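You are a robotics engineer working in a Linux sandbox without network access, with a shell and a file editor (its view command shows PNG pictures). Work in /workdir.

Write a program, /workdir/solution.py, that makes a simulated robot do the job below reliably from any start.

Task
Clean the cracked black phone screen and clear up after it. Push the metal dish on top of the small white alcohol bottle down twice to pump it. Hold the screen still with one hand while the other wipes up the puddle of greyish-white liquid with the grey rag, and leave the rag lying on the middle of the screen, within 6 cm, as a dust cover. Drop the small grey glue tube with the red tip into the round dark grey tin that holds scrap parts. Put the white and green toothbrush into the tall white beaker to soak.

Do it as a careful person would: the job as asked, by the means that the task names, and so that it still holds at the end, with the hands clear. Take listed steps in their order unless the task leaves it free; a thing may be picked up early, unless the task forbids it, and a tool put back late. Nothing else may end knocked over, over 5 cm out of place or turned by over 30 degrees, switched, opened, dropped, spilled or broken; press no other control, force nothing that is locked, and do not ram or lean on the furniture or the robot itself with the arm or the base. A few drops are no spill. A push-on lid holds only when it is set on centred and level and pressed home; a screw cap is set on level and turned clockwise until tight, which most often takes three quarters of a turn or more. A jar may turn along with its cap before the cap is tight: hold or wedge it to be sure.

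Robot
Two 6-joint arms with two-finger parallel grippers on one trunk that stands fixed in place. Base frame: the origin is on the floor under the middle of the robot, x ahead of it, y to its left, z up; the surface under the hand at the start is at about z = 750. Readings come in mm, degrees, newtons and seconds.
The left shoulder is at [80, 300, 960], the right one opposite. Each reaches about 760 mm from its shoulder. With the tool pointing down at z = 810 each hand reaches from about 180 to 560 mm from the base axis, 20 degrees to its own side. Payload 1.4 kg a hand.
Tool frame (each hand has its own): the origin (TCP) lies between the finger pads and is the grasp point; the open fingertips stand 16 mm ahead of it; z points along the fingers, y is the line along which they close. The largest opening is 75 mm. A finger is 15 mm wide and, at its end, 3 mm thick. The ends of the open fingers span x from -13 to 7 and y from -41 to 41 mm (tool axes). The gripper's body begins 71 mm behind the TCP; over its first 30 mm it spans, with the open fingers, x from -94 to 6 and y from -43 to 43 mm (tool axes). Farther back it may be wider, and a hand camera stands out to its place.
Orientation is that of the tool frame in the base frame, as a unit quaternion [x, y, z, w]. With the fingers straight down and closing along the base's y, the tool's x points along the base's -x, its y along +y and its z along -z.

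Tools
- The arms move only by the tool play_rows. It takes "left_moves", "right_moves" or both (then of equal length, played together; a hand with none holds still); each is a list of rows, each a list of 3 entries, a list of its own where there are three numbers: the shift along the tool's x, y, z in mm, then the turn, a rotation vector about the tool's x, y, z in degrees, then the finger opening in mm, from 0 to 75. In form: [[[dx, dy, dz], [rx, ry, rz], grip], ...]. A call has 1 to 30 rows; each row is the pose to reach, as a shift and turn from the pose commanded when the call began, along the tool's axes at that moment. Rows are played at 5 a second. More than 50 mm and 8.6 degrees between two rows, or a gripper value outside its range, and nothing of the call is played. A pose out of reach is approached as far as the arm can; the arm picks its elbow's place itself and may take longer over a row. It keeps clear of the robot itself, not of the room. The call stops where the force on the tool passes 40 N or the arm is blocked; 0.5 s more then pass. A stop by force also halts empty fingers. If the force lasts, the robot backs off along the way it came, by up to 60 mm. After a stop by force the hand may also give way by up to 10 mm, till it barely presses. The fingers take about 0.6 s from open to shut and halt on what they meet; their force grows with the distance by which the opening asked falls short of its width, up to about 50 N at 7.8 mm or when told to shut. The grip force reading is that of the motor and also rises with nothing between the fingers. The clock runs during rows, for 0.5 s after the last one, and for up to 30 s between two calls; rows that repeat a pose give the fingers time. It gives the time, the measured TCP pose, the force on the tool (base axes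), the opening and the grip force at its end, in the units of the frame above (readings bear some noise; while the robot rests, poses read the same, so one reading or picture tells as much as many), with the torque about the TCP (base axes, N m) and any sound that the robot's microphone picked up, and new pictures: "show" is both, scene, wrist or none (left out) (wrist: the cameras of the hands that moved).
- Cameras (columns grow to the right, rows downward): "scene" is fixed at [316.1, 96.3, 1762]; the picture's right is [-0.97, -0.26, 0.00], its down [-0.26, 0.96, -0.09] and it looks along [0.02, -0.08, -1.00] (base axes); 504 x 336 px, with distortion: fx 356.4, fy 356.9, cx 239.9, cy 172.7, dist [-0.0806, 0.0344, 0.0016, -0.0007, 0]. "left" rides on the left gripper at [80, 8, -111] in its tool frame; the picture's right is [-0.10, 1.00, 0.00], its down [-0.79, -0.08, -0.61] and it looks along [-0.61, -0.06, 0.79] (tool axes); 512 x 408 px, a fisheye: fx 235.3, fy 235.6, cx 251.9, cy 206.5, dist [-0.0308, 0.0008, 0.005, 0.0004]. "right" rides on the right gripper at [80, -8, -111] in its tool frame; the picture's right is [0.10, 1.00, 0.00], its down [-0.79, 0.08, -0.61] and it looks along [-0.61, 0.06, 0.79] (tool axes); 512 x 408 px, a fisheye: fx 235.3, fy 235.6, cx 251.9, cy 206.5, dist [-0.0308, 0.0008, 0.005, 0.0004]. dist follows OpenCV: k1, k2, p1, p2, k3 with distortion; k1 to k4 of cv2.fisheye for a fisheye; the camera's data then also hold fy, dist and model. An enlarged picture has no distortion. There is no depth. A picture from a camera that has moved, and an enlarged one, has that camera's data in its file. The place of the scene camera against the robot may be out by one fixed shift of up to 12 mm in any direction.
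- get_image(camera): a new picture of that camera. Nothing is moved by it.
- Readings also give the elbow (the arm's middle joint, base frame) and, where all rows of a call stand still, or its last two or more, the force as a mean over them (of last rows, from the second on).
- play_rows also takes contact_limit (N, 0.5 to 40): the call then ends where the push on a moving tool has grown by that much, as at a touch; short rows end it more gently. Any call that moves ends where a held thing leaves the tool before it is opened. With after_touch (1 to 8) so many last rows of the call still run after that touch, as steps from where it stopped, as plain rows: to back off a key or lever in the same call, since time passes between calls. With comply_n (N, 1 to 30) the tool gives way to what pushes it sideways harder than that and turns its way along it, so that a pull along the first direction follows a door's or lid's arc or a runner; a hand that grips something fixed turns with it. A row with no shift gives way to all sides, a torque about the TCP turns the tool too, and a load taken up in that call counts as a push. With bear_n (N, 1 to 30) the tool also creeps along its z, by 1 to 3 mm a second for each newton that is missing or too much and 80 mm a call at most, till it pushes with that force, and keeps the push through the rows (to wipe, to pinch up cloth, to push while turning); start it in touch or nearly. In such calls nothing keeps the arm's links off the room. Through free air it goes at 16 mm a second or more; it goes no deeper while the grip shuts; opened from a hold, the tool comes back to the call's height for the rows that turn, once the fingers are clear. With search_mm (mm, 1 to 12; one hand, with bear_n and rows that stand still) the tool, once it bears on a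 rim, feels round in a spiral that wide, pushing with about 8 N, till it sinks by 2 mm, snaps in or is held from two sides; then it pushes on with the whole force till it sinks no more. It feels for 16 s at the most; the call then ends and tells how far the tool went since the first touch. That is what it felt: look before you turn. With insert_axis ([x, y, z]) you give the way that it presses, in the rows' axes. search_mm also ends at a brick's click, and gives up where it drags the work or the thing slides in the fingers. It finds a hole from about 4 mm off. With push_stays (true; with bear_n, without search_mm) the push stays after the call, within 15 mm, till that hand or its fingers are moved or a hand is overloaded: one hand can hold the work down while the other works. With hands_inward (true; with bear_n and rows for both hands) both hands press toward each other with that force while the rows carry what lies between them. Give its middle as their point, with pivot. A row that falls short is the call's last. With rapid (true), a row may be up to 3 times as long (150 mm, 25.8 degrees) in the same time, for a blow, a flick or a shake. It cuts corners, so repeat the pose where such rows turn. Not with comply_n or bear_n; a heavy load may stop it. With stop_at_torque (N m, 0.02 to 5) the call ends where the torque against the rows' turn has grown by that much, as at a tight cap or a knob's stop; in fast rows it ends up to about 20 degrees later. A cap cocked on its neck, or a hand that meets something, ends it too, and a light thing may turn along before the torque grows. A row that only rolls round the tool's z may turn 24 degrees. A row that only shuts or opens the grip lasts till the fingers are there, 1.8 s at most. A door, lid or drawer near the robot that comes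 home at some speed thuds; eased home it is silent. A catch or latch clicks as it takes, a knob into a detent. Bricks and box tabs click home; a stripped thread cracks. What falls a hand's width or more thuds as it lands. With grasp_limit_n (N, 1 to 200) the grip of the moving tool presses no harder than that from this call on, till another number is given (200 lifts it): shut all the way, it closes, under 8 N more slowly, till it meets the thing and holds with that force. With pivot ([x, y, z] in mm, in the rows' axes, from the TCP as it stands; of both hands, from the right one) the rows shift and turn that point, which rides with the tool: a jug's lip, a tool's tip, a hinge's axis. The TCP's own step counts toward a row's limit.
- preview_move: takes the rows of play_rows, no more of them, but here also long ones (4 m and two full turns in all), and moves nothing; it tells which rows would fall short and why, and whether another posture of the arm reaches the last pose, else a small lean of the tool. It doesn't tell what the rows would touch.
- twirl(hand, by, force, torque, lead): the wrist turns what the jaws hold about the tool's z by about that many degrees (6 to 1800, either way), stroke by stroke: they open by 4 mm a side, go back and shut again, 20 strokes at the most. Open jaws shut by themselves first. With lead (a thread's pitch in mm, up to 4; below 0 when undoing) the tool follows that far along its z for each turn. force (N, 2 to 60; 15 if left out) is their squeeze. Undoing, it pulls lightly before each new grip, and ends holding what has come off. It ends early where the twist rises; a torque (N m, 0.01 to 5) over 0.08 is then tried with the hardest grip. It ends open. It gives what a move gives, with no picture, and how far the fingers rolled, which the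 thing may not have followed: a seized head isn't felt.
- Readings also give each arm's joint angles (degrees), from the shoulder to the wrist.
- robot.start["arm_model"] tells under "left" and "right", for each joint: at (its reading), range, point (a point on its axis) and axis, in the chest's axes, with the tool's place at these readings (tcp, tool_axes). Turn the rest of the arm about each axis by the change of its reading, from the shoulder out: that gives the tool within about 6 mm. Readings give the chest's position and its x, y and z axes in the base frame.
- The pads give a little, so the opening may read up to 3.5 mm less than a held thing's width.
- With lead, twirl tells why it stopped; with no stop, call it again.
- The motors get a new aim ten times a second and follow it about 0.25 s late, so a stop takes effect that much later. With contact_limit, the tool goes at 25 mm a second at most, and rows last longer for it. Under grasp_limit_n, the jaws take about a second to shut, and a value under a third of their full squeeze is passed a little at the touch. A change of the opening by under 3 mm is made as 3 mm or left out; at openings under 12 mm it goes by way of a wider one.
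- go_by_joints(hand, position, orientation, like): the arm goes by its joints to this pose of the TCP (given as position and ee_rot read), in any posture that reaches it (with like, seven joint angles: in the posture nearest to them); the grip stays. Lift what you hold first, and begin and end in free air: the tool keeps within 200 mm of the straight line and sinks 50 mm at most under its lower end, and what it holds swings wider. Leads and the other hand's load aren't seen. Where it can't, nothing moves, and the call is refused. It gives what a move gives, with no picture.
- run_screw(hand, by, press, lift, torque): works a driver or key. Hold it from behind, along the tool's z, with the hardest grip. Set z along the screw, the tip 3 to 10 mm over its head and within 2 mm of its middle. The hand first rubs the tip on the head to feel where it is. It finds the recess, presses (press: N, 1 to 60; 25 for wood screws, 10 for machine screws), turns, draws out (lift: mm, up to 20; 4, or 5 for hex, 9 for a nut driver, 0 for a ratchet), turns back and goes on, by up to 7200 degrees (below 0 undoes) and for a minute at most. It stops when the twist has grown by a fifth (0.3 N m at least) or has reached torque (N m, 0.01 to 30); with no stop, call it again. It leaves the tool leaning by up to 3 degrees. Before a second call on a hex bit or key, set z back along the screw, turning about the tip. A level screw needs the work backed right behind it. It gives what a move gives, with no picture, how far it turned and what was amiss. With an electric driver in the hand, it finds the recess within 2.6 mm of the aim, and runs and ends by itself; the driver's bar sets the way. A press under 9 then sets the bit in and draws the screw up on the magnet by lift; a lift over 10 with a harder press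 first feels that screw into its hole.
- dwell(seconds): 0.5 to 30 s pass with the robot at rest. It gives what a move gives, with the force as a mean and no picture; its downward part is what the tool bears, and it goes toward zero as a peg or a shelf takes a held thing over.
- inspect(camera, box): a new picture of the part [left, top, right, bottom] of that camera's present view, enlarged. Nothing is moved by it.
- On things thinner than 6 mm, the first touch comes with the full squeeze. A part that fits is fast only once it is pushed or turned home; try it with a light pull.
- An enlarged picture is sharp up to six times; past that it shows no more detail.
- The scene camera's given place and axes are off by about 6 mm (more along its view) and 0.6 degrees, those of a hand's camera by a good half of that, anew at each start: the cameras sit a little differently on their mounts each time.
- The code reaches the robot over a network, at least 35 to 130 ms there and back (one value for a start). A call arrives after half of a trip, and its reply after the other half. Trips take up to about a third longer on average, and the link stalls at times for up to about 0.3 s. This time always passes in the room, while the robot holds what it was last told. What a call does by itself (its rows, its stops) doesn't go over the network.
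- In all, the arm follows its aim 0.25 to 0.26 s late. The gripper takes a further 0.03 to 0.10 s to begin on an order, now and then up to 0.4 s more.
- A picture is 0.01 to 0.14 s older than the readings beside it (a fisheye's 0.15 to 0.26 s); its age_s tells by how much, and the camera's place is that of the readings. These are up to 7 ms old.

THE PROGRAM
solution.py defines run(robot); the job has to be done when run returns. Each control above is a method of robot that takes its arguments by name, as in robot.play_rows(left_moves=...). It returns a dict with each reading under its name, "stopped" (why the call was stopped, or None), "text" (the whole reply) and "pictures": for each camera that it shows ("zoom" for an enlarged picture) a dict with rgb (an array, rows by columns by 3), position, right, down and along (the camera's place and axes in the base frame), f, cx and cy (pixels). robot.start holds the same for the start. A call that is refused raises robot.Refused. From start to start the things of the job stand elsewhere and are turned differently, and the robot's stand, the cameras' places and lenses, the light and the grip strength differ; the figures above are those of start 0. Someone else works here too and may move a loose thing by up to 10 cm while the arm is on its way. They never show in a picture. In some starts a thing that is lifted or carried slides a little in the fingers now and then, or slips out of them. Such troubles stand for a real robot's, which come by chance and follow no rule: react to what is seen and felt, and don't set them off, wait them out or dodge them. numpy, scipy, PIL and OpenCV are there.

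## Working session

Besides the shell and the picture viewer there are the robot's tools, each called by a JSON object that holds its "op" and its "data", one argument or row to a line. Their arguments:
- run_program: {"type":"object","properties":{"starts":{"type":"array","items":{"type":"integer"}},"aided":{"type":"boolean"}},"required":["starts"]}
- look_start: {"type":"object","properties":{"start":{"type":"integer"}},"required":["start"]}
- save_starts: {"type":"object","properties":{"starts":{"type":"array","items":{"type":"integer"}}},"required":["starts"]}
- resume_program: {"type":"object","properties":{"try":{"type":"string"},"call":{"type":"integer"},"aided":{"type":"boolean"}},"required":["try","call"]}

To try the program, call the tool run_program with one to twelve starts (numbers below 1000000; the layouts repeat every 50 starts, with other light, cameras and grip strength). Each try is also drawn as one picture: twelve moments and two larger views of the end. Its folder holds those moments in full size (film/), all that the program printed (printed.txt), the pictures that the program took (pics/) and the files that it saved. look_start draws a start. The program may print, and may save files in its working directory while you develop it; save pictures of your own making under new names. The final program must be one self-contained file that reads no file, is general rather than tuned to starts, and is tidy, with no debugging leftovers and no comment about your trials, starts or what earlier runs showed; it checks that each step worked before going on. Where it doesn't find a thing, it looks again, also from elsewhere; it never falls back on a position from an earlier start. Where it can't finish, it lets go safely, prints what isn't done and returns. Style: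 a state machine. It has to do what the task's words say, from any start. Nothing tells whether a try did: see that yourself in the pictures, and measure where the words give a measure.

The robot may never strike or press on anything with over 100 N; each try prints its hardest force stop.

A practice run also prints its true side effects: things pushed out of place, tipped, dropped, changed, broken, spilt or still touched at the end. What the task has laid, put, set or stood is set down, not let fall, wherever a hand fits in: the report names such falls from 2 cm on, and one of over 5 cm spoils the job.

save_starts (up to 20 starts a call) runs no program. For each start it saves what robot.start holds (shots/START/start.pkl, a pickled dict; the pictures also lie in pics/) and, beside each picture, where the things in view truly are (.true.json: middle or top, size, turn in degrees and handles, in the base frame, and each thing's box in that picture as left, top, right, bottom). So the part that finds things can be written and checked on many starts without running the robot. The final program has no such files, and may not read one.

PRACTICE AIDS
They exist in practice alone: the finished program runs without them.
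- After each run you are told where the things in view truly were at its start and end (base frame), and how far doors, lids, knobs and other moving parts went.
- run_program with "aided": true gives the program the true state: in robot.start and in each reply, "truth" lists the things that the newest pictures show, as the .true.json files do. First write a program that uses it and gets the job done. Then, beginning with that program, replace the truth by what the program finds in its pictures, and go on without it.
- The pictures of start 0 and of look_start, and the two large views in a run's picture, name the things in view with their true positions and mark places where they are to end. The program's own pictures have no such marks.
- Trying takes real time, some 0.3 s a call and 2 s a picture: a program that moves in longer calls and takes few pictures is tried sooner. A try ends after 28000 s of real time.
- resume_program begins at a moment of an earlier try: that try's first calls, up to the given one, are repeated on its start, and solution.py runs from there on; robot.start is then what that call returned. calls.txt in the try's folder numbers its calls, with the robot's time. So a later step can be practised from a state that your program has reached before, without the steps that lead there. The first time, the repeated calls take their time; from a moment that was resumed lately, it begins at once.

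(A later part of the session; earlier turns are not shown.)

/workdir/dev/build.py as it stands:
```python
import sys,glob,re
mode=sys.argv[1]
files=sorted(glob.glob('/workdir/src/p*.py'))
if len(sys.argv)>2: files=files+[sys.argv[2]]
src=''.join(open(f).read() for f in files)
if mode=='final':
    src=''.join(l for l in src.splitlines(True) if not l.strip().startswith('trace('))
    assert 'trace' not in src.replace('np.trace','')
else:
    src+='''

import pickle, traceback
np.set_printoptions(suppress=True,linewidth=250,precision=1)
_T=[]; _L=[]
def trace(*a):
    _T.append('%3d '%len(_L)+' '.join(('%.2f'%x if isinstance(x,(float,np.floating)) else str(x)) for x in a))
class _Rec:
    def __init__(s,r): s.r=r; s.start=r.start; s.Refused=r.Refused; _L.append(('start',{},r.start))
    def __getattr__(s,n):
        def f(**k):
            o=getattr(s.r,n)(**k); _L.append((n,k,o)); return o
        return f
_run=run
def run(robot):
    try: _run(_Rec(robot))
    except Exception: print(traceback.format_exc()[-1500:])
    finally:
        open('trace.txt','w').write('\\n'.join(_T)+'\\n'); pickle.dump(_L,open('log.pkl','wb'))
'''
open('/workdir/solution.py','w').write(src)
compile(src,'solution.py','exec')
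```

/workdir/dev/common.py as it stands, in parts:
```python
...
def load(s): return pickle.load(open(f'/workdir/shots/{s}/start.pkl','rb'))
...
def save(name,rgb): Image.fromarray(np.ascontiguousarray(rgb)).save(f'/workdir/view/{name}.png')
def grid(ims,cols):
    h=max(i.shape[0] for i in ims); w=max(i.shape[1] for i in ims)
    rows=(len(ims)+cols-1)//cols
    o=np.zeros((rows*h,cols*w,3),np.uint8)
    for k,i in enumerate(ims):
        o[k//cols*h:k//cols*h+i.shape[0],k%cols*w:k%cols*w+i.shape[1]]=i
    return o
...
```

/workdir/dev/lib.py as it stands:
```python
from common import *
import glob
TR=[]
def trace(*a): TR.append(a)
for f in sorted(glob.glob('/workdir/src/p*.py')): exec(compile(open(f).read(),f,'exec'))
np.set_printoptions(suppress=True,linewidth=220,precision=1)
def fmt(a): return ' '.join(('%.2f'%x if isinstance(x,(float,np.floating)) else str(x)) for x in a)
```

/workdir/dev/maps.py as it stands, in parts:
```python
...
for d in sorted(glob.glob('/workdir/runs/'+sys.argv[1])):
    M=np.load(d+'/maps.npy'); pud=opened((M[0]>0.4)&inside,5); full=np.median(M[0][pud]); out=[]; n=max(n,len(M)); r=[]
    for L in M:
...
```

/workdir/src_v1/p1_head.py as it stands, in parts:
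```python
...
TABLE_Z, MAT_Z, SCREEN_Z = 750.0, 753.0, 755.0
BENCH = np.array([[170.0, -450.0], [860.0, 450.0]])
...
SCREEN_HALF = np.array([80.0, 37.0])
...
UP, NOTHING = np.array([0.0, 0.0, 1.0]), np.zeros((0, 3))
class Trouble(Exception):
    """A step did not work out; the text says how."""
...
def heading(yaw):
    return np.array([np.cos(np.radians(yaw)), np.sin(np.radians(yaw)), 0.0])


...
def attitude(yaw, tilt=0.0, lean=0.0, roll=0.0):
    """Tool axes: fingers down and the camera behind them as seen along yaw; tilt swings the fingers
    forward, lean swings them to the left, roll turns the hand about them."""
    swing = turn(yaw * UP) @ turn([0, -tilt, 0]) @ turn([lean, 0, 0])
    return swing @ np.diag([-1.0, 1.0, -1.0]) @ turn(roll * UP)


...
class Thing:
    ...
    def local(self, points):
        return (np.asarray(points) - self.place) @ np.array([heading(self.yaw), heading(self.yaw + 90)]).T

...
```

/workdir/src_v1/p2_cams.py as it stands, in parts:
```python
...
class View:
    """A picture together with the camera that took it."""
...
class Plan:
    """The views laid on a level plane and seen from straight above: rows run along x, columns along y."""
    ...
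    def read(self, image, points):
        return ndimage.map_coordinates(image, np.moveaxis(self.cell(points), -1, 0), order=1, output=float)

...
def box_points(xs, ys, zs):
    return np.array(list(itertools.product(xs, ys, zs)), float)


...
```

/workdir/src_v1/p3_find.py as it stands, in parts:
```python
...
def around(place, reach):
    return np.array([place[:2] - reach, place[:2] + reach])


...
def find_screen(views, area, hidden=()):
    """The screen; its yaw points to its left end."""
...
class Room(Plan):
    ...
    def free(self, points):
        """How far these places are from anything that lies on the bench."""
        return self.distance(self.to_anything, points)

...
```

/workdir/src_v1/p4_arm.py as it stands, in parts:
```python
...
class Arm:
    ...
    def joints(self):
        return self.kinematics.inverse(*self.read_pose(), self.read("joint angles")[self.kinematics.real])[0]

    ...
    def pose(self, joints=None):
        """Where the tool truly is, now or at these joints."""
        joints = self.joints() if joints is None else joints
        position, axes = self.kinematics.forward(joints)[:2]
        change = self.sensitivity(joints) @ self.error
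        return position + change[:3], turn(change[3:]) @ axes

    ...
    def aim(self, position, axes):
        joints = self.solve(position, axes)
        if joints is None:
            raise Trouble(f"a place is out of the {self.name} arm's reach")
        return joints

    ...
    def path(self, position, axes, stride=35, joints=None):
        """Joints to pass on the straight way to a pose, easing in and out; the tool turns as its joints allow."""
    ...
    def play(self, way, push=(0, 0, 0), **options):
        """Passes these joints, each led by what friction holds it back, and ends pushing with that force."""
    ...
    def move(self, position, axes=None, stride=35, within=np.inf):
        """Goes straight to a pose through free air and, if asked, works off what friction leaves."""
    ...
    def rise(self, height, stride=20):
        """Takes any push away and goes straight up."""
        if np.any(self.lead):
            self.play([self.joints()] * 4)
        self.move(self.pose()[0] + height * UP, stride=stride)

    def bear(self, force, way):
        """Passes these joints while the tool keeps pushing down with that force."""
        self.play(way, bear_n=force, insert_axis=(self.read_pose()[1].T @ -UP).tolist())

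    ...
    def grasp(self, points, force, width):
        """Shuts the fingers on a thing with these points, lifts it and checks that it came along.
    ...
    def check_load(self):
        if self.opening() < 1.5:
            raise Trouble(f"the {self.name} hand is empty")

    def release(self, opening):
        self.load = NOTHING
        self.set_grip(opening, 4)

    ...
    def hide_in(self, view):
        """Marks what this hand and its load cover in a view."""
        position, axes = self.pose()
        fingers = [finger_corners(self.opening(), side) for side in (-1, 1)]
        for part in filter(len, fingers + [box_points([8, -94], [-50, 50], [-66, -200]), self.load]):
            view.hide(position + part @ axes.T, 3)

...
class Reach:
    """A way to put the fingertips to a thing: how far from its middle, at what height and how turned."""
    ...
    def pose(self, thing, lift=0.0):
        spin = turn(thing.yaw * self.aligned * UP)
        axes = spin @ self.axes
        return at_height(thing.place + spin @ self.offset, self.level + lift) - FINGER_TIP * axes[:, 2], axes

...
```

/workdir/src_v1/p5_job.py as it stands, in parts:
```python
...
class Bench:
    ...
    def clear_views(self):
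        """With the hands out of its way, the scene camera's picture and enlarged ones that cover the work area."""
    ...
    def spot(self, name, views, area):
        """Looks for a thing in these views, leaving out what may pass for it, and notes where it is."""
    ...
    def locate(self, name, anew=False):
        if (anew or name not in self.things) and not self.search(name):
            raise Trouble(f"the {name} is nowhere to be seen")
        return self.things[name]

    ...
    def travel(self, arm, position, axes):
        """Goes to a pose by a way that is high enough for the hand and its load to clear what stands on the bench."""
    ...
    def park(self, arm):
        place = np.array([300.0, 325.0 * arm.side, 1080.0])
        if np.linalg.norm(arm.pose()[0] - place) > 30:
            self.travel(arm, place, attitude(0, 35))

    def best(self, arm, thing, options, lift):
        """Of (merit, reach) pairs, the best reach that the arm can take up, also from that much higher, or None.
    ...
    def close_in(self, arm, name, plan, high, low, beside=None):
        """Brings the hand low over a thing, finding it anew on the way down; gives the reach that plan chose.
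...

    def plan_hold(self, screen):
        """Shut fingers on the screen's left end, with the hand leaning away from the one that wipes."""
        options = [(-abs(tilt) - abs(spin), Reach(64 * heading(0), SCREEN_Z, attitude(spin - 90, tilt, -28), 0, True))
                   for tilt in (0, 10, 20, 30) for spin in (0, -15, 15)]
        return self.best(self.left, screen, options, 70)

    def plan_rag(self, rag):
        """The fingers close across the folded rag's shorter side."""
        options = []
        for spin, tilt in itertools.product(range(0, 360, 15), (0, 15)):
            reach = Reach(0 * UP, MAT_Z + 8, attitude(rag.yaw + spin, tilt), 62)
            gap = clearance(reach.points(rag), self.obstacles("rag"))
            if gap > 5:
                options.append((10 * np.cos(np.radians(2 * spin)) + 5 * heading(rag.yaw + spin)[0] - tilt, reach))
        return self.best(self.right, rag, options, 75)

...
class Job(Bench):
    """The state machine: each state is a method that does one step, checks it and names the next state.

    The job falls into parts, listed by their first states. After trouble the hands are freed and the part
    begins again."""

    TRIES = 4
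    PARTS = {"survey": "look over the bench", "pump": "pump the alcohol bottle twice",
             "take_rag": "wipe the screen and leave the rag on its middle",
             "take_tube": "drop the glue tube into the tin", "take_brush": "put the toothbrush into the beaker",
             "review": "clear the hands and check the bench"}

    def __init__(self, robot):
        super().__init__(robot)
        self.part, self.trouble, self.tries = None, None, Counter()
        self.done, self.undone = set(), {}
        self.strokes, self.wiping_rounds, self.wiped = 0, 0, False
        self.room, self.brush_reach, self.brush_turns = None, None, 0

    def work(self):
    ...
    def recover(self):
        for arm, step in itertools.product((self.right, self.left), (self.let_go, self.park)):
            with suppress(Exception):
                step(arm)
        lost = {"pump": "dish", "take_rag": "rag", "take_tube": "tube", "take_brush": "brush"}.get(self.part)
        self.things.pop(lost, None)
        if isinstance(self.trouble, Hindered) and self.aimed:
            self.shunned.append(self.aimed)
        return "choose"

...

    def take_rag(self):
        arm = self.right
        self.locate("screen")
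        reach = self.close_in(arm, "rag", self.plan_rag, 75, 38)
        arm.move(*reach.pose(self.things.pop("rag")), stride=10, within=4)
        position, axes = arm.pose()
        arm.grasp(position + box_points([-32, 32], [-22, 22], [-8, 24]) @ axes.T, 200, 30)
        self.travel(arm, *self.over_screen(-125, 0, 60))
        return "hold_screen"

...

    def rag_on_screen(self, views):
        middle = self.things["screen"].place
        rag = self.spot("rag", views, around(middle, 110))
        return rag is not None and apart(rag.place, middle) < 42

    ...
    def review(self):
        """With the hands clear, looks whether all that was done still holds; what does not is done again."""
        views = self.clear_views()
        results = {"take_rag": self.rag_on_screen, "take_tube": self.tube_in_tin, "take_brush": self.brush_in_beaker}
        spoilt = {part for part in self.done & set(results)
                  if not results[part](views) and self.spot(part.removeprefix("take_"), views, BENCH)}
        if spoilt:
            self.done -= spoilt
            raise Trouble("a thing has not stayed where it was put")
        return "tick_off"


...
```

```bash
cd /workdir; python3 - <<'E'
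p='src/p5_job.py'; s=open(p).read()
def rep(a,b,n=1):
    global s
    assert s.count(a)==n,(a,s.count(a))
    s=s.replace(a,b)
rep('''    def plan_hold(self, screen):
        """Shut fingers on the screen's left end, with the hand leaning away from the one that wipes."""
        options = [(-abs(tilt) - abs(spin), Reach(64 * heading(0), SCREEN_Z, attitude(spin - 90, tilt, -28), 0, True))
                   for tilt in (0, 10, 20, 30) for spin in (0, -15, 15)]
        return self.best(self.left, screen, options, 70)

    def plan_rag(self, rag):
''','''    def plan_hold(self, arm, screen):
        """Shut fingers on the arm's own end of the screen, with the hand leaning away from the one that wipes."""
        options = []
        for tilt, spin in itertools.product((0, 10, 20, 30), (0, -15, 15)):
            axes = attitude(spin - 90, tilt, -28 * arm.side)
            options.append((-tilt - abs(spin), Reach(64 * arm.side * heading(0), SCREEN_Z, axes, 0, True)))
        return self.best(arm, screen, options, 70)

    def plan_rag(self, arm, rag):
''')
rep("return self.best(self.right, rag, options, 75)","return self.best(arm, rag, options, 75)")
rep('''             "take_rag": "wipe the screen and leave the rag on its middle",
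             "take_tube": "drop the glue tube into the tin", "take_brush": "put the toothbrush into the beaker",
             "review": "clear the hands and check the bench"}
''','''             "clean_screen": "wipe up the puddle and leave the rag on the middle of the screen",
             "change_hands": "polish the end of the screen that was held",
             "take_tube": "drop the glue tube into the tin", "take_brush": "put the toothbrush into the beaker",
             "review": "clear the hands and check the bench"}
    HANDLED = {"pump": "dish", "clean_screen": "rag", "change_hands": "rag", "take_tube": "tube", "take_brush": "brush"}
''')
rep('''        self.strokes, self.wiping_rounds, self.wiped = 0, 0, False
''','''        self.strokes = 0
        self.wiper, self.holder, self.polished, self.dried, self.wiping_rounds = None, None, set(), set(), Counter()
''')
rep('''        lost = {"pump": "dish", "take_rag": "rag", "take_tube": "tube", "take_brush": "brush"}.get(self.part)
        self.things.pop(lost, None)
''','''        self.things.pop(self.HANDLED.get(self.part), None)
''')
a=s.index("    def take_rag(self):"); b=s.index("    def rag_on_screen(self")
s=s[:a]+'''    def clean_screen(self):
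        self.wiper, self.holder = self.right, self.left
        return "take_rag"

    def change_hands(self):
        """The left hand polishes the end that it held, while the right one holds the other end."""
        self.wiper, self.holder = self.left, self.right
        return "take_rag"

    def take_rag(self):
        arm = self.wiper
        self.locate("screen")
        reach = self.close_in(arm, "rag", partial(self.plan_rag, arm), 75, 38)
        arm.move(*reach.pose(self.things.pop("rag")), stride=10, within=4)
        position, axes = arm.pose()
        arm.grasp(position + box_points([-32, 32], [-22, 22], [-8, 24]) @ axes.T, 200, 30)
        self.travel(arm, *self.over_screen(125, 0, 60))
        return "hold_screen"

    def hold_screen(self):
        arm = self.holder
        reach = self.close_in(arm, "screen", partial(self.plan_hold, arm), 70, 25)
        screen = self.things["screen"]
        arm.move(*reach.pose(screen, 5), stride=8)
        arm.play(arm.path(*reach.pose(screen), 2), push=-8 * UP)
        arm.look(self.charts)
        self.check_hold()
        self.travel(self.wiper, *self.over_screen(110, 0, 60))
        return "lay_rag" if self.wiper in self.dried else "wipe"

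    def check_hold(self):
        tips = self.holder.tips()
        on_it = np.all(np.abs(self.things["screen"].local(tips)) < SCREEN_HALF - 4) and abs(tips[2] - SCREEN_Z) < 7
        if not on_it or self.holder.read("wrist_force")[2] < 3:
            raise Trouble(f"the {self.holder.name} hand does not hold the screen down")

    def over_screen(self, out, across, height):
        """The wiping hand's pose, leaning away from the other hand, with its fingertips over a place on the screen
        that lies so far out from the middle toward its own end."""
        side = self.wiper.side
        reach = Reach(np.array([out * side, across, 0]), SCREEN_Z + height, attitude(-90, 0, -12 * side), 0, True)
        return reach.pose(self.things["screen"])

    def scrub(self, first, last, across):
        """Rubs twice to and fro along one lane of the screen."""
        arm = self.wiper
        self.check_hold()
        arm.move(*self.over_screen(first, across, 28))
        arm.move(*self.over_screen(first, across, 8), stride=10)
        arm.bear(2, [arm.joints()] * 4)
        height = arm.tips()[2] - SCREEN_Z
        shares = (1 - np.cos(np.pi * np.arange(1, 29) / 7)) / 2
        arm.bear(2, [arm.aim(*self.over_screen(first + (last - first) * share, across, height)) for share in shares])
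        arm.rise(32)
        arm.check_load()

    def wipe(self):
        """Scrubs in lanes wherever liquid shows.

        The rag is set down at the wetter end, since it trails in a stroke and pushes the last drops ahead of it."""
        if len(self.puddle):
            wet = self.puddle * [self.wiper.side, 1]
            low, high = np.percentile(wet, [1, 99], axis=0)
            ends = np.clip(high[0] + 8, 25, 66), np.clip(low[0] - 10, -22, 20)
            far, near = np.clip([low[1], high[1]], -23, 23)
            for across in np.linspace(far, near, int((near - far) / 17) + 2):
                self.scrub(*(ends if np.median(wet[:, 0]) > 10 else ends[::-1]), across)
        return "check_dry" if self.wiper in self.polished else "polish"

    def polish(self):
        """Rubs the last film and the smudges off all of the screen that the holding hand leaves free."""
        for across in np.linspace(26, -26, 4):
            self.scrub(73, -18, across)
        self.polished.add(self.wiper)
        return "check_dry"

    def check_dry(self):
        """With the rag drawn aside, both hands' cameras tell whether another round of wiping is needed."""
        self.wiper.move(*self.over_screen(110, 0, 60))
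        views = [arm.look(self.charts) for arm in (self.left, self.right)]
        self.right.hide_in(views[0])
        self.left.hide_in(views[1])
        wet = wet_spots([[view] for view in views], self.things["screen"])
        self.puddle = wet[wet[:, 0] * self.wiper.side > -35]
        trace("wet left", len(self.puddle))
        self.wiping_rounds[self.wiper] += 1
        if len(self.puddle) >= 8:
            if self.wiping_rounds[self.wiper] < self.TRIES:
                return "wipe"
            self.undone[self.part] = "some liquid still shows on the screen"
        self.dried.add(self.wiper)
        self.puddle = self.puddle[:0]
        return "lay_rag"

    def lay_rag(self):
        arm = self.wiper
        arm.move(*self.over_screen(0, 0, 35))
        arm.move(*self.over_screen(0, 0, 7), stride=10)
        arm.release(45)
        arm.rise(70)
        view = arm.look(self.charts)
        self.park(arm)
        self.holder.rise(55)
        self.park(self.holder)
        if not self.rag_on_screen([view]) and not self.rag_on_screen(self.clear_views()):
            raise Trouble("the rag does not lie on the middle of the screen")
        return "tick_off"

'''+s[b:]
rep('''results = {"take_rag": self.rag_on_screen, "take_tube": self.tube_in_tin, "take_brush": self.brush_in_beaker}
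        spoilt = {part for part in self.done & set(results)
                  if not results[part](views) and self.spot(part.removeprefix("take_"), views, BENCH)}''',
'''checks = {"clean_screen": self.rag_on_screen, "take_tube": self.tube_in_tin, "take_brush": self.brush_in_beaker}
        spoilt = {part for part in self.done & set(checks)
                  if not checks[part](views) and self.spot(self.HANDLED[part], views, BENCH)}''')
open(p,'w').write(s)
E
cd dev; cat > exp_wipe3.py <<'E'
Job.PARTS = {k: v for k, v in Job.PARTS.items() if k in ("survey", "clean_screen", "change_hands")}
_ws=wet_spots; _MAPS=[]
def wet_spots(looks,s):
    a,b=np.meshgrid(np.arange(84,-84,-0.7),np.arange(-41,41,0.7))
    P=s.place+a[...,None]*heading(s.yaw)+b[...,None]*heading(s.yaw+90)
    for look in looks:
        pl=Plan(look,around(s.place,100),SCREEN_Z,0.5)
        _MAPS.append(pl.read(pl.colours.light,P)); np.save('maps.npy',np.array(_MAPS))
    return _ws(looks,s)
E
python3 build.py dev exp_wipe3.py; awk 'length>120' ../src/p5_job.py | grep -v trace; cat sm.sh tr.sh
```

```text
#!/bin/bash
# short summary of the runs with this number
for d in /workdir/runs/$1_*; do echo "== $(basename $d): $(grep -c STATE $d/trace.txt) states; $(grep -E 'depth|wet left|within|lay at' $d/trace.txt | sed -E 's/^ *[0-9]+ //; s/Thing\(place=array//; s/, size.*//; s/within //; s/np.float64//' | tr '\n' ';' | sed -E 's/  +/ /g; s/\.[0-9][0-9]//g')"; grep -A12 TROUBLE $d/trace.txt | grep -E "TROUBLE|Error|line" | cut -c1-190; done
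#!/bin/bash
# usage: tr.sh START [from] [to] [extra exclude]
d=$(ls -d /workdir/runs/*_start$1 | tail -1)
grep -v -E "^ *[0-9]+ (pattern|tin|length|dish \[|beaker \[${4:+|$4})" $d/trace.txt | awk -v a=${2:-0} -v b=${3:-9999} '$1>=a && $1<=b' | sed -E 's/np.float64//g; s/Thing\(place=array//; s/\[0 0 0\] //; s/\{\} //; s/ None ([0-9.]+)$/ t\1/; s/(\.[0-9])[0-9]{3,}/\1/g; s/, size=\(0.0, 0.0\)\)//; s/  +/ /g; s/\[ /[/g; s/ \]/]/g' | cut -c1-220
```

{"op": "run_program", "data": {
  "starts": [6,9,5,1]
}}

```text
start 6: the program ran to its end; ended at 282 s after 127 calls; force stops 0; side effects: none; picture: runs/028_start6/film.png
truly, at the start (base frame, mm): alcohol dish middle [625.0, 25.0, 843.0], slid to -0.0 (shut 0.0, open 7.0); grey cleaning rag middle [283.0, -199.0, 767.0], its own corners [[252.0, -185.0, 762.0], [267.0, -173.0, 756.0], [258.0, -184.0, 756.0], [260.0, -199.0, 755.0]], 30% lying open; cracked phone screen middle [297.0, -87.0, 754.0], turned -93.0 degrees; small glue tube middle [312.0, 118.0, 754.0], turned -1.0 degrees; scrap tin middle [350.0, 185.0, 768.0], turned -90.0 degrees; cleaning brush middle [408.0, -224.0, 761.0], turned 45.0 degrees; waste water beaker middle [515.0, 20.0, 811.0], turned -90.0 degrees; flux syringe middle [380.0, -317.0, 759.0], turned 26.0 degrees; flux brush middle [402.0, -294.0, 756.0], turned 26.0 degrees; cross precision screwdriver middle [387.0, -290.0, 759.0], turned 26.0 degrees; steel probe middle [398.0, -274.0, 755.0], turned 18.0 degrees; nylon pry stick middle [402.0, -260.0, 754.0], turned 26.0 degrees; tweezer leaf middle [339.0, -279.0, 757.0], turned to -0.0 degrees (shut 0.0, open 3.0); black tweezers middle [337.0, -282.0, 754.0], turned -132.0 degrees; dead camera module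 middle [350.0, 202.0, 757.0], turned -90.0 degrees; phone circuit board middle [475.0, -224.0, 754.0], turned -92.0 degrees
truly, at the end (base frame, mm): alcohol dish middle [625.0, 25.0, 843.0], slid to -0.0 (shut 0.0, open 7.0); grey cleaning rag middle [293.0, -87.0, 773.0], its own corners [[265.0, -70.0, 773.0], [289.0, -61.0, 770.0], [277.0, -61.0, 760.0], [274.0, -73.0, 760.0]], 28% lying open; cracked phone screen middle [300.0, -86.0, 754.0], turned -92.0 degrees; small glue tube middle [312.0, 118.0, 754.0], turned -1.0 degrees; scrap tin middle [350.0, 185.0, 768.0], turned -90.0 degrees; cleaning brush middle [408.0, -224.0, 761.0], turned 45.0 degrees; waste water beaker middle [515.0, 20.0, 811.0], turned -90.0 degrees; microscope head middle [417.0, 470.0, 961.0], slid to 30.0 (shut 0.0, open 30.0); focus knob middle [472.0, 438.0, 962.0], turned to 269.8 degrees (shut 0.0, open 270.0); heat switch middle [300.0, -475.0, 811.0], turned to -9.0 degrees (shut -9.0, open 9.0); vacuum switch middle [300.0, -505.0, 811.0], turned to -9.0 degrees (shut -9.0, open 9.0); tweezer leaf middle [339.0, -279.0, 757.0], turned to -0.0 degrees (shut 0.0, open 3.0); cross precision screwdriver middle [387.0, -290.0, 759.0], turned 26.0 degrees; flux syringe middle [380.0, -317.0, 759.0], turned 26.0 degrees; black tweezers middle [337.0, -282.0, 754.0], turned -132.0 degrees; flux brush middle [402.0, -294.0, 756.0], turned 26.0 degrees
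truly, parts that move: alcohol dish slides from 0 (shut) to 7 (open) mm: -0 at the start, -0 to -0 on the way, -0 at the end; tweezer leaf turns from 0 (shut) to 3 (open) degrees: -0 at the start, -0 to -0 on the way, -0 at the end; microscope head slides from 0 (shut) to 30 (open) mm: 30 at the start, 30 to 30 on the way, 30 at the end; focus knob turns from 0 (shut) to 270 (open) degrees: 269.8 at the start, 269.8 to 269.8 on the way, 269.8 at the end; heat switch turns from -9 (shut) to 9 (open) degrees: -9 at the start, -9 to -9 on the way, -9 at the end; vacuum switch turns from -9 (shut) to 9 (open) degrees: -9 at the start, -9 to -9 on the way, -9 at the end
The job is done.

start 9: the program ran to its end; ended at 558 s after 251 calls; force stops 0; side effects: none; picture: runs/028_start9/film.png
truly, at the start (base frame, mm): alcohol dish middle [725.0, 25.0, 843.0], slid to -0.0 (shut 0.0, open 7.0); grey cleaning rag middle [383.0, -199.0, 767.0], its own corners [[352.0, -185.0, 762.0], [367.0, -173.0, 756.0], [358.0, -184.0, 756.0], [360.0, -199.0, 755.0]], 30% lying open; cracked phone screen middle [397.0, -87.0, 754.0], turned -93.0 degrees; small glue tube middle [404.0, 112.0, 754.0], turned -3.0 degrees; scrap tin middle [450.0, 185.0, 768.0], turned -90.0 degrees; cleaning brush middle [508.0, -224.0, 761.0], turned 45.0 degrees; waste water beaker middle [615.0, 20.0, 811.0], turned -90.0 degrees; tweezer leaf middle [439.0, -279.0, 757.0], turned to -0.0 degrees (shut 0.0, open 3.0); black tweezers middle [437.0, -282.0, 754.0], turned -132.0 degrees; cross precision screwdriver middle [487.0, -290.0, 759.0], turned 26.0 degrees; flux syringe middle [480.0, -317.0, 759.0], turned 26.0 degrees; flux brush middle [502.0, -294.0,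 756.0], turned 26.0 degrees; steel probe middle [498.0, -274.0, 755.0], turned 18.0 degrees; dead camera module middle [450.0, 202.0, 757.0], turned -90.0 degrees; nylon pry stick middle [502.0, -260.0, 754.0], turned 26.0 degrees; dead camera module middle [458.0, 185.0, 757.0], turned -70.0 degrees
truly, at the end (base frame, mm): alcohol dish middle [725.0, 25.0, 843.0], slid to -0.0 (shut 0.0, open 7.0); grey cleaning rag middle [421.0, -122.0, 764.0], its own corners [[411.0, -169.0, 760.0], [396.0, -154.0, 767.0], [386.0, -93.0, 758.0], [399.0, -112.0, 757.0]], 53% lying open; cracked phone screen middle [401.0, -86.0, 754.0], turned -93.0 degrees; small glue tube middle [404.0, 112.0, 754.0], turned -3.0 degrees; scrap tin middle [450.0, 185.0, 768.0], turned -90.0 degrees; cleaning brush middle [508.0, -224.0, 761.0], turned 45.0 degrees; waste water beaker middle [615.0, 20.0, 811.0], turned -90.0 degrees; microscope head middle [517.0, 470.0, 961.0], slid to 30.0 (shut 0.0, open 30.0); focus knob middle [572.0, 438.0, 962.0], turned to 269.8 degrees (shut 0.0, open 270.0); heat switch middle [400.0, -475.0, 811.0], turned to -9.0 degrees (shut -9.0, open 9.0); vacuum switch middle [400.0, -505.0, 811.0], turned to -9.0 degrees (shut -9.0, open 9.0); tweezer leaf middle [439.0, -279.0, 757.0], turned to -0.0 degrees (shut 0.0, open 3.0); black tweezers middle [437.0, -282.0, 754.0], turned -132.0 degrees; cross precision screwdriver middle [487.0, -290.0, 759.0], turned 26.0 degrees; dead camera module middle [450.0, 202.0, 757.0], turned -90.0 degrees; flux syringe middle [480.0, -317.0, 759.0], turned 26.0 degrees
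truly, parts that move: alcohol dish slides from 0 (shut) to 7 (open) mm: -0 at the start, -0 to -0 on the way, -0 at the end; tweezer leaf turns from 0 (shut) to 3 (open) degrees: -0 at the start, -0 to -0 on the way, -0 at the end; heat switch turns from -9 (shut) to 9 (open) degrees: -9 at the start, -9 to -9 on the way, -9 at the end; vacuum switch turns from -9 (shut) to 9 (open) degrees: -9 at the start, -9 to -9 on the way, -9 at the end; microscope head slides from 0 (shut) to 30 (open) mm: 30 at the start, 30 to 30 on the way, 30 at the end; focus knob turns from 0 (shut) to 270 (open) degrees: 269.8 at the start, 269.8 to 269.8 on the way, 269.8 at the end; flip phone lid turns from 0 (shut) to 160 (open) degrees: -0 at the start, -0 to -0 on the way, -0 at the end
Not done: polish the end of the screen that was held (the left hand has no room at the rag).

start 5: the program ran to its end; ended at 315 s after 140 calls; force stops 0; side effects: none; picture: runs/028_start5/film.png
truly, at the start (base frame, mm): alcohol dish middle [625.0, 125.0, 843.0], slid to -0.0 (shut 0.0, open 7.0); grey cleaning rag middle [283.0, -99.0, 767.0], its own corners [[252.0, -85.0, 762.0], [267.0, -73.0, 756.0], [258.0, -84.0, 756.0], [260.0, -99.0, 755.0]], 30% lying open; cracked phone screen middle [297.0, 13.0, 754.0], turned -93.0 degrees; small glue tube middle [275.0, 238.0, 754.0], turned -64.0 degrees; scrap tin middle [350.0, 285.0, 768.0], turned -90.0 degrees; cleaning brush middle [408.0, -124.0, 761.0], turned 45.0 degrees; waste water beaker middle [515.0, 120.0, 811.0], turned -90.0 degrees; dead camera module middle [358.0, 285.0, 757.0], turned -70.0 degrees; dead camera module middle [350.0, 302.0, 757.0], turned -90.0 degrees; dead camera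 module middle [350.0, 268.0, 757.0], turned -50.0 degrees; heat switch middle [300.0, -375.0, 811.0], turned to -9.0 degrees (shut -9.0, open 9.0); flux syringe middle [380.0, -217.0, 759.0], turned 26.0 degrees; double wipe sachet middle [438.0, 231.0, 751.0], turned -74.0 degrees; star precision screwdriver middle [500.0, -295.0, 755.0], turned -6.0 degrees; flip phone lid middle [496.0, 282.0, 764.0], turned to -0.0 degrees (shut 0.0, open 160.0); flat precision screwdriver middle [505.0, -322.0, 755.0], turned 3.0 degrees
truly, at the end (base frame, mm): alcohol dish middle [625.0, 125.0, 843.0], slid to -0.0 (shut 0.0, open 7.0); grey cleaning rag middle [289.0, -5.0, 763.0], its own corners [[259.0, -46.0, 759.0], [258.0, -33.0, 762.0], [272.0, 36.0, 764.0], [272.0, 30.0, 760.0]], 52% lying open; cracked phone screen middle [299.0, 14.0, 754.0], turned -93.0 degrees; small glue tube middle [275.0, 238.0, 754.0], turned -64.0 degrees; scrap tin middle [350.0, 285.0, 768.0], turned -90.0 degrees; cleaning brush middle [408.0, -124.0, 761.0], turned 45.0 degrees; waste water beaker middle [515.0, 120.0, 811.0], turned -90.0 degrees; heat switch middle [300.0, -375.0, 811.0], turned to -9.0 degrees (shut -9.0, open 9.0); vacuum switch middle [300.0, -405.0, 811.0], turned to -9.0 degrees (shut -9.0, open 9.0); microscope head middle [417.0, 570.0, 961.0], slid to 30.0 (shut 0.0, open 30.0); focus knob middle [472.0, 538.0, 962.0], turned to 269.8 degrees (shut 0.0, open 270.0); heated screen separator middle [362.0, -455.0, 790.0], turned -90.0 degrees; temperature dial middle [299.0, -525.0, 818.0], turned to -0.0 degrees (shut 0.0, open 270.0); dead camera module middle [350.0, 302.0, 757.0], turned -90.0 degrees; dead camera module middle [358.0, 285.0, 757.0],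 turned -70.0 degrees; flux syringe middle [380.0, -217.0, 759.0], turned 26.0 degrees
truly, parts that move: alcohol dish slides from 0 (shut) to 7 (open) mm: -0 at the start, -0 to -0 on the way, -0 at the end; heat switch turns from -9 (shut) to 9 (open) degrees: -9 at the start, -9 to -9 on the way, -9 at the end; flip phone lid turns from 0 (shut) to 160 (open) degrees: -0 at the start, -0 to -0 on the way, -0 at the end; vacuum switch turns from -9 (shut) to 9 (open) degrees: -9 at the start, -9 to -9 on the way, -9 at the end; tweezer leaf turns from 0 (shut) to 3 (open) degrees: -0 at the start, -0 to -0 on the way, -0 at the end; microscope head slides from 0 (shut) to 30 (open) mm: 30 at the start, 30 to 30 on the way, 30 at the end; focus knob turns from 0 (shut) to 270 (open) degrees: 269.8 at the start, 269.8 to 269.8 on the way, 269.8 at the end; temperature dial turns from 0 (shut) to 270 (open) degrees: -0 at the start, -0 to -0 on the way, -0 at the end
The job is done.

start 1: the program ran to its end; ended at 289 s after 124 calls; force stops 0; side effects: none; picture: runs/028_start1/film.png
truly, at the start (base frame, mm): alcohol dish middle [675.0, 125.0, 843.0], slid to -0.0 (shut 0.0, open 7.0); grey cleaning rag middle [333.0, -99.0, 767.0], its own corners [[302.0, -85.0, 762.0], [317.0, -73.0, 756.0], [308.0, -84.0, 756.0], [310.0, -99.0, 755.0]], 30% lying open; cracked phone screen middle [347.0, 13.0, 754.0], turned -93.0 degrees; small glue tube middle [413.0, 218.0, 754.0], turned -18.0 degrees; scrap tin middle [400.0, 285.0, 768.0], turned -90.0 degrees; cleaning brush middle [458.0, -124.0, 761.0], turned 45.0 degrees; waste water beaker middle [565.0, 120.0, 811.0], turned -90.0 degrees; heat switch middle [350.0, -375.0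, 811.0], turned to -9.0 degrees (shut -9.0, open 9.0); dead camera module middle [400.0, 302.0, 757.0], turned -90.0 degrees; dead camera module middle [408.0, 285.0, 757.0], turned -70.0 degrees; dead camera module middle [400.0, 268.0, 757.0], turned -50.0 degrees; vacuum switch middle [350.0, -405.0, 811.0], turned to -9.0 degrees (shut -9.0, open 9.0); flux syringe middle [430.0, -217.0, 759.0], turned 26.0 degrees; cross precision screwdriver middle [437.0, -190.0, 759.0], turned 26.0 degrees; flux brush middle [452.0, -194.0, 756.0], turned 26.0 degrees; double wipe sachet middle [488.0, 231.0, 751.0], turned -74.0 degrees
truly, at the end (base frame, mm): alcohol dish middle [675.0, 125.0, 843.0], slid to -0.0 (shut 0.0, open 7.0); grey cleaning rag middle [341.0, 14.0, 774.0], its own corners [[308.0, 24.0, 775.0], [331.0, 39.0, 773.0], [320.0, 36.0, 766.0], [328.0, 33.0, 757.0]], 28% lying open; cracked phone screen middle [352.0, 14.0, 754.0], turned -93.0 degrees; small glue tube middle [413.0, 218.0, 754.0], turned -18.0 degrees; scrap tin middle [400.0, 285.0, 768.0], turned -90.0 degrees; cleaning brush middle [458.0, -124.0, 761.0], turned 45.0 degrees; waste water beaker middle [565.0, 120.0, 811.0], turned -90.0 degrees; heat switch middle [350.0, -375.0, 811.0], turned to -9.0 degrees (shut -9.0, open 9.0); vacuum switch middle [350.0, -405.0, 811.0], turned to -9.0 degrees (shut -9.0, open 9.0); microscope head middle [467.0, 570.0, 961.0], slid to 30.0 (shut 0.0, open 30.0); focus knob middle [522.0, 538.0, 962.0], turned to 269.8 degrees (shut 0.0, open 270.0); temperature dial middle [349.0, -525.0, 818.0], turned to -0.0 degrees (shut 0.0, open 270.0); heated screen separator middle [412.0, -455.0, 790.0], turned -90.0 degrees; dead camera module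 middle [400.0, 302.0, 757.0], turned -90.0 degrees; dead camera module middle [408.0, 285.0, 757.0], turned -70.0 degrees; flux syringe middle [430.0, -217.0, 759.0], turned 26.0 degrees
truly, parts that move: alcohol dish slides from 0 (shut) to 7 (open) mm: -0 at the start, -0 to -0 on the way, -0 at the end; heat switch turns from -9 (shut) to 9 (open) degrees: -9 at the start, -9 to -9 on the way, -9 at the end; vacuum switch turns from -9 (shut) to 9 (open) degrees: -9 at the start, -9 to -9 on the way, -9 at the end; tweezer leaf turns from 0 (shut) to 3 (open) degrees: -0 at the start, -0 to -0 on the way, -0 at the end; microscope head slides from 0 (shut) to 30 (open) mm: 30 at the start, 30 to 30 on the way, 30 at the end; temperature dial turns from 0 (shut) to 270 (open) degrees: -0 at the start, -0 to -0 on the way, -0 at the end; focus knob turns from 0 (shut) to 270 (open) degrees: 269.8 at the start, 269.8 to 269.8 on the way, 269.8 at the end
The job is done.
```

```bash
cd /workdir/dev; ./sm.sh 028; python3 - <<'E'
from lib import *
rows=[]
for d in sorted(glob.glob('/workdir/runs/028_*')):
    M=np.load(d+'/maps.npy'); r=[]
    for L in M[:7]:
        im=np.repeat(np.uint8(np.clip(L/0.4,0,1)*255)[...,None],3,2); cv2.putText(im,d.split('start')[-1],(12,26),0,.5,(255,255,0),1); r.append(im)
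    rows.append(r)
n=max(map(len,rows))
save('g1',grid([i for r in rows for i in r+[r[0]*0]*(n-len(r))],n))
E
./tr.sh 9 60 251 | grep -v -E "learn|spot screen" | grep -E "STATE|TROUBLE|wet|spot|best|Hind|stopp" | cut -c1-170
```

```text
== 028_start1: 22 states; wet left 0;wet left 0;
== 028_start5: 24 states; wet left 0;wet left 8;wet left 0;
== 028_start6: 22 states; wet left 0;wet left 0;
== 028_start9: 38 states; wet left 0;
124 TROUBLE a place is out of the left arm's reach
179 TROUBLE a place is out of the left arm's reach
233 TROUBLE a place is out of the left arm's reach
252 TROUBLE the left hand has no room at the rag
 66 STATE check_dry
 69 wet left 0
 69 STATE lay_rag
 78 spot rag ([396.4, -95.7, 768.]), yaw=(-169.9), sure=True)
 78 STATE tick_off
 78 STATE choose
 78 STATE change_hands
 78 STATE take_rag
 78 best 1.82 (array([0., 0., 0.]), 62, array([54.5, 64.1, 52.2, 61.4, 90.8, -102.5]))
 81 spot rag ([387.7, -99.2, 768.]), yaw=(-179.2), sure=True)
 83 spot rag ([327.7, -115.9, 768.]), yaw=(83.8), sure=True)
 83 best 7.95 (array([0., 0., 0.]), 62, array([51.7, 55.9, 68.1, 53.7, 88. , 103.2]))
 89 spot rag None
 89 spot rag ([384.7, -92.5, 768.]), yaw=(49.5), sure=True)
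 89 best 12.77 (array([0., 0., 0.]), 62, array([44.8, 62.5, 55.2, 59.7, 88.4, 92.1]))
 91 spot rag ([395.6, -96. , 768.]), yaw=(-173.2), sure=True)
 93 spot rag ([395.8, -96. , 768.]), yaw=(-174.2), sure=True)
 98 STATE hold_screen
 98 best 0.00 (array([-64., -0., -0.]), 0, array([8.9, 39.3, 108.5, 25.2, 61.5, 19.2]))
106 STATE wipe
106 STATE polish
124 TROUBLE a place is out of the left arm's reach
124 STATE recover
136 STATE choose
136 STATE change_hands
136 STATE take_rag
143 spot beaker ([606., 14., 866.]), yaw=0.0, sure=True)
143 spot rag ([389.5, -118.8, 768.]), yaw=(92.7), sure=True)
143 best -7.66 (array([0., 0., 0.]), 62, array([51.4, 64.1, 51.3, 47.4, 83.8, -22.2]))
145 spot rag ([388.8, -117.7, 768.]), yaw=(96.4), sure=True)
147 spot rag ([389.7, -118.2, 768.]), yaw=(98.0), sure=True)
153 STATE hold_screen
153 best 0.00 (array([-64., -0., -0.]), 0, array([8. , 39.9, 107.9, 26.2, 61.5, 17.9]))
161 STATE wipe
161 STATE polish
179 TROUBLE a place is out of the left arm's reach
179 STATE recover
190 STATE choose
190 STATE change_hands
190 STATE take_rag
197 spot beaker ([606., 14., 866.]), yaw=0.0, sure=True)
197 spot rag ([394.4, -113. , 768.]), yaw=(110.3), sure=True)
197 best -1.71 (array([0., 0., 0.]), 62, array([46.1, 65.5, 49.7, 62.2, 88.4, 109.1]))
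200 spot rag ([393. , -115.9, 768.]), yaw=(107.8), sure=True)
202 spot rag ([393.9, -116.5, 768.]), yaw=(106.6), sure=True)
207 STATE hold_screen
207 best 0.00 (array([-64., -0., -0.]), 0, array([8.1, 40.2, 107.4, 26.5, 61.3, 17.6]))
215 STATE wipe
215 STATE polish
233 TROUBLE a place is out of the left arm's reach
233 STATE recover
245 STATE choose
245 STATE change_hands
245 STATE take_rag
```

View /workdir/view/g1.png

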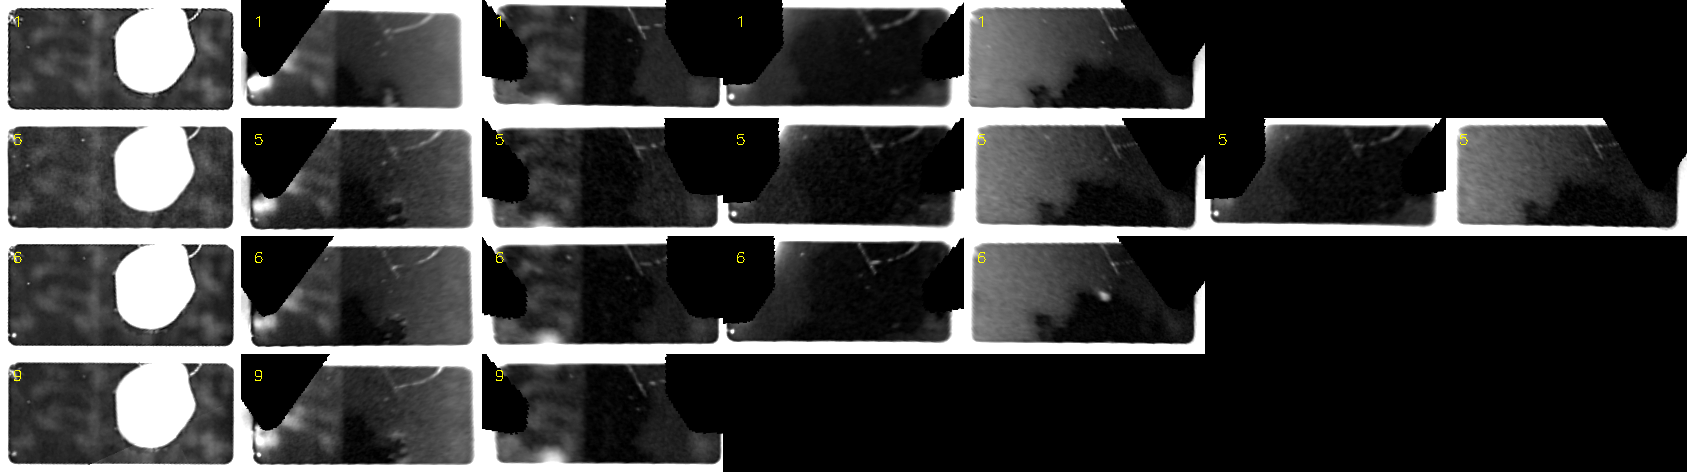

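View /workdir/runs/028_start9/film.png

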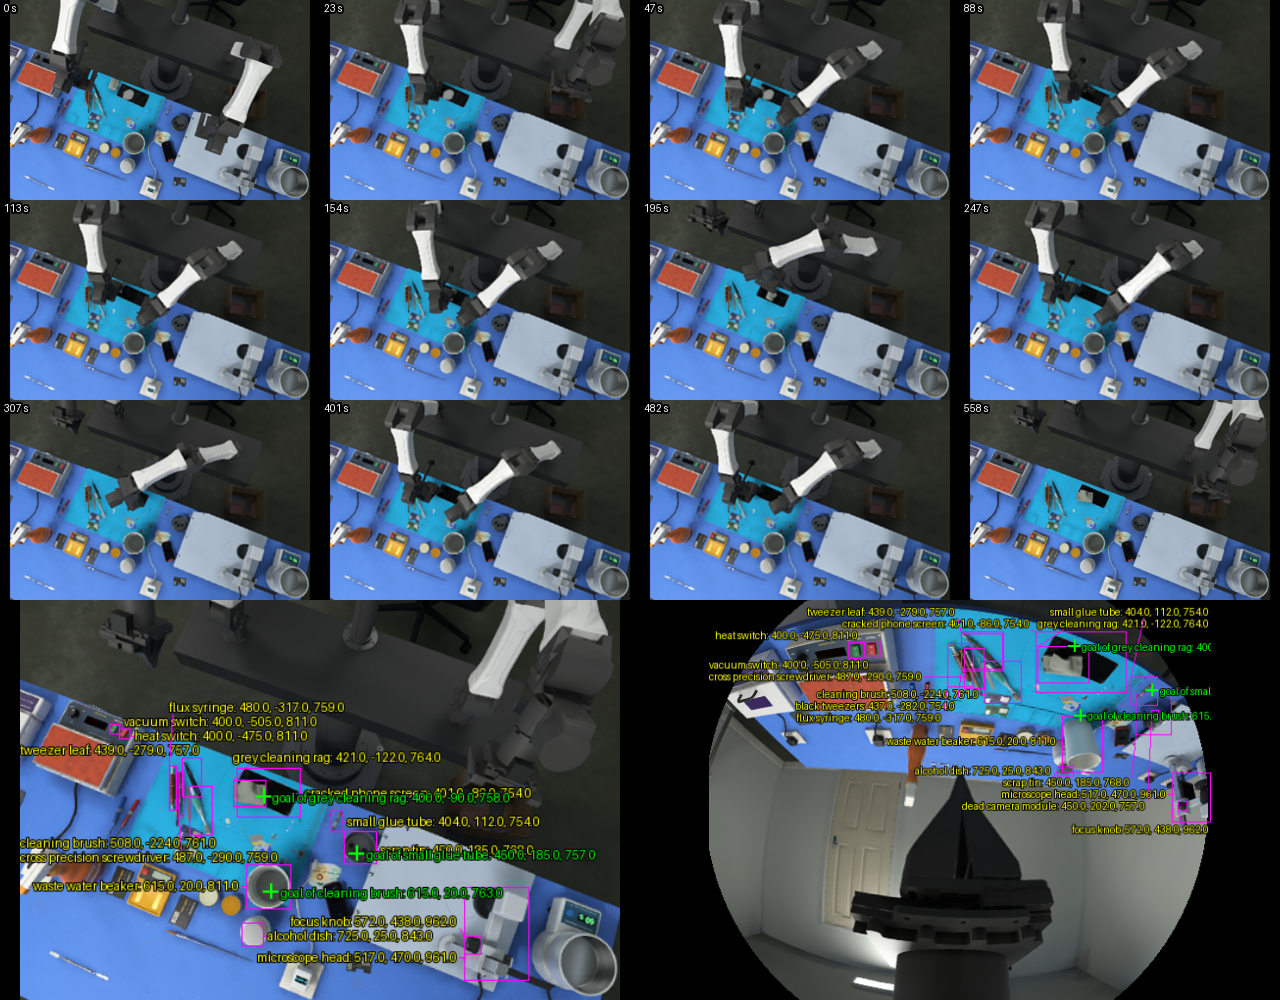

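```bash
cd /workdir/dev; cat lib.py | head -60; cat sheet.py; cat replay.py | head -50
```

```text
from common import *
import glob
TR=[]
def trace(*a): TR.append(a)
for f in sorted(glob.glob('/workdir/src/p*.py')): exec(compile(open(f).read(),f,'exec'))
np.set_printoptions(suppress=True,linewidth=220,precision=1)
def fmt(a): return ' '.join(('%.2f'%x if isinstance(x,(float,np.floating)) else str(x)) for x in a)
from lib import *
import lib,sys
lib.trace=lambda *a:None
def pic(f):
    d=json.load(open(f[:-4]+'.json')); d['rgb']=np.array(Image.open(f).convert('RGB')); return View(d)
rows=[]
for d in sorted(glob.glob('/workdir/runs/'+sys.argv[1])):
    fs=sorted(glob.glob(d+'/pics/*.png')); num=lambda f:int(os.path.basename(f)[:3])
    sc=[i for i,f in enumerate(fs) if f.endswith('scene.png')]
    def batch(i):
        v=[pic(fs[i])]
        for f in fs[i+1:]:
            if not f.endswith('zoom.png'): break
            v.append(pic(f))
        return v
    first,last=batch(sc[1]),batch(sc[-1]); s=find_screen(first,BENCH)
    pairs=[(a,b) for a,b in zip(fs,fs[1:]) if a.endswith('left.png') and b.endswith('right.png') and num(b)==num(a)+1]
    ims=[Plan(v,np.array([s.place[:2]-[58,100],s.place[:2]+[58,100]]),SCREEN_Z,1.0).rgb for v in (first,[pic(pairs[-1][0])],[pic(pairs[-1][1])],last)]
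    ims=[np.ascontiguousarray(i[:116,:200][::-1,::-1]) for i in ims]
    cv2.putText(ims[0],d.split('start')[-1]+' r%d'%len(pairs),(2,12),0,.45,(255,255,0),1); rows+=ims
save('g1',grid(rows,8))
# usage: replay.py RUNDIR regex [stop]  -- runs the present code on logged replies till the calls differ
from lib import *
import sys,re,traceback
class Diverged(BaseException): pass
class Rb:
    class Refused(Exception): pass
    def __init__(s,L,stop): s.L=L; s.i=1; s.start=L[0][2]; s.stop=stop
    def __getattr__(s,n):
        def f(**k):
            if s.i>=min(len(s.L),s.stop): raise Diverged('end')
            m,a,o=s.L[s.i]
            if m!=n or a.get('camera')!=k.get('camera') or ('left_moves' in a)!=('left_moves' in k): raise Diverged(f'{s.i}: {n} vs {m}')
            s.i+=1; return o
        return f
def replay(d,pat,stop=9999):
    global trace
    rb=Rb(pickle.load(open(d+'/log.pkl','rb')),stop); out=[]
    import lib
    lib.trace=lambda *a: out.append('%d '%rb.i+fmt(a))
    try: job=Job(rb); job.work()
    except Diverged as e: out.append(f'DIVERGED {e}')
    for l in out:
        if re.search(pat+'|DIVERGED',l): print(re.sub(r' +',' ',l.replace('np.float64','').replace('Thing(place=array','').replace(', size=(0.0, 0.0))',''))[:200])
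    return job
if __name__=='__main__': replay(sys.argv[1],sys.argv[2],int(sys.argv[3]) if len(sys.argv)>3 else 9999)
```

```bash
cd /workdir/dev; cat > haze.py <<'E'
from lib import *
import lib,sys
lib.trace=lambda *a:None
def pic(f):
    d=json.load(open(f[:-4]+'.json')); d['rgb']=np.array(Image.open(f).convert('RGB')); return View(d)
a,b=np.meshgrid(np.arange(88,-88,-0.5),np.arange(-44,44,0.5))
ims=[]
for d in sorted(glob.glob('/workdir/runs/'+sys.argv[1])):
    for f in sorted(glob.glob(d+'/pics/*.png')):
        n=os.path.basename(f)[:-4]
        if n.endswith('scene') or int(n[:3])<int(sys.argv[2]) and not n.endswith('zoom'): continue
        v=pic(f); s=find_screen([v],np.array([[200.,-220],[500,150]]))
        if not s: continue
        P=s.place+a[...,None]*heading(s.yaw)+b[...,None]*heading(s.yaw+90)
        pl=Plan([v],around(s.place,110),SCREEN_Z,0.4); L=pl.read(pl.colours.light,P)
        im=np.repeat(np.uint8(np.clip(L/0.3,0,1)*255)[...,None],3,2); cv2.putText(im,d.split('start')[-1]+' '+n,(12,24),0,.5,(255,255,0),1)
        for al in range(-80,81,20): x=int((88-al)*2); im[168:,x]=(255,0,0)
        ims.append(im)
save('g1',grid(ims[:24],4))
E
python3 haze.py '028_start[16]' 50
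```

```text
(no output)
```

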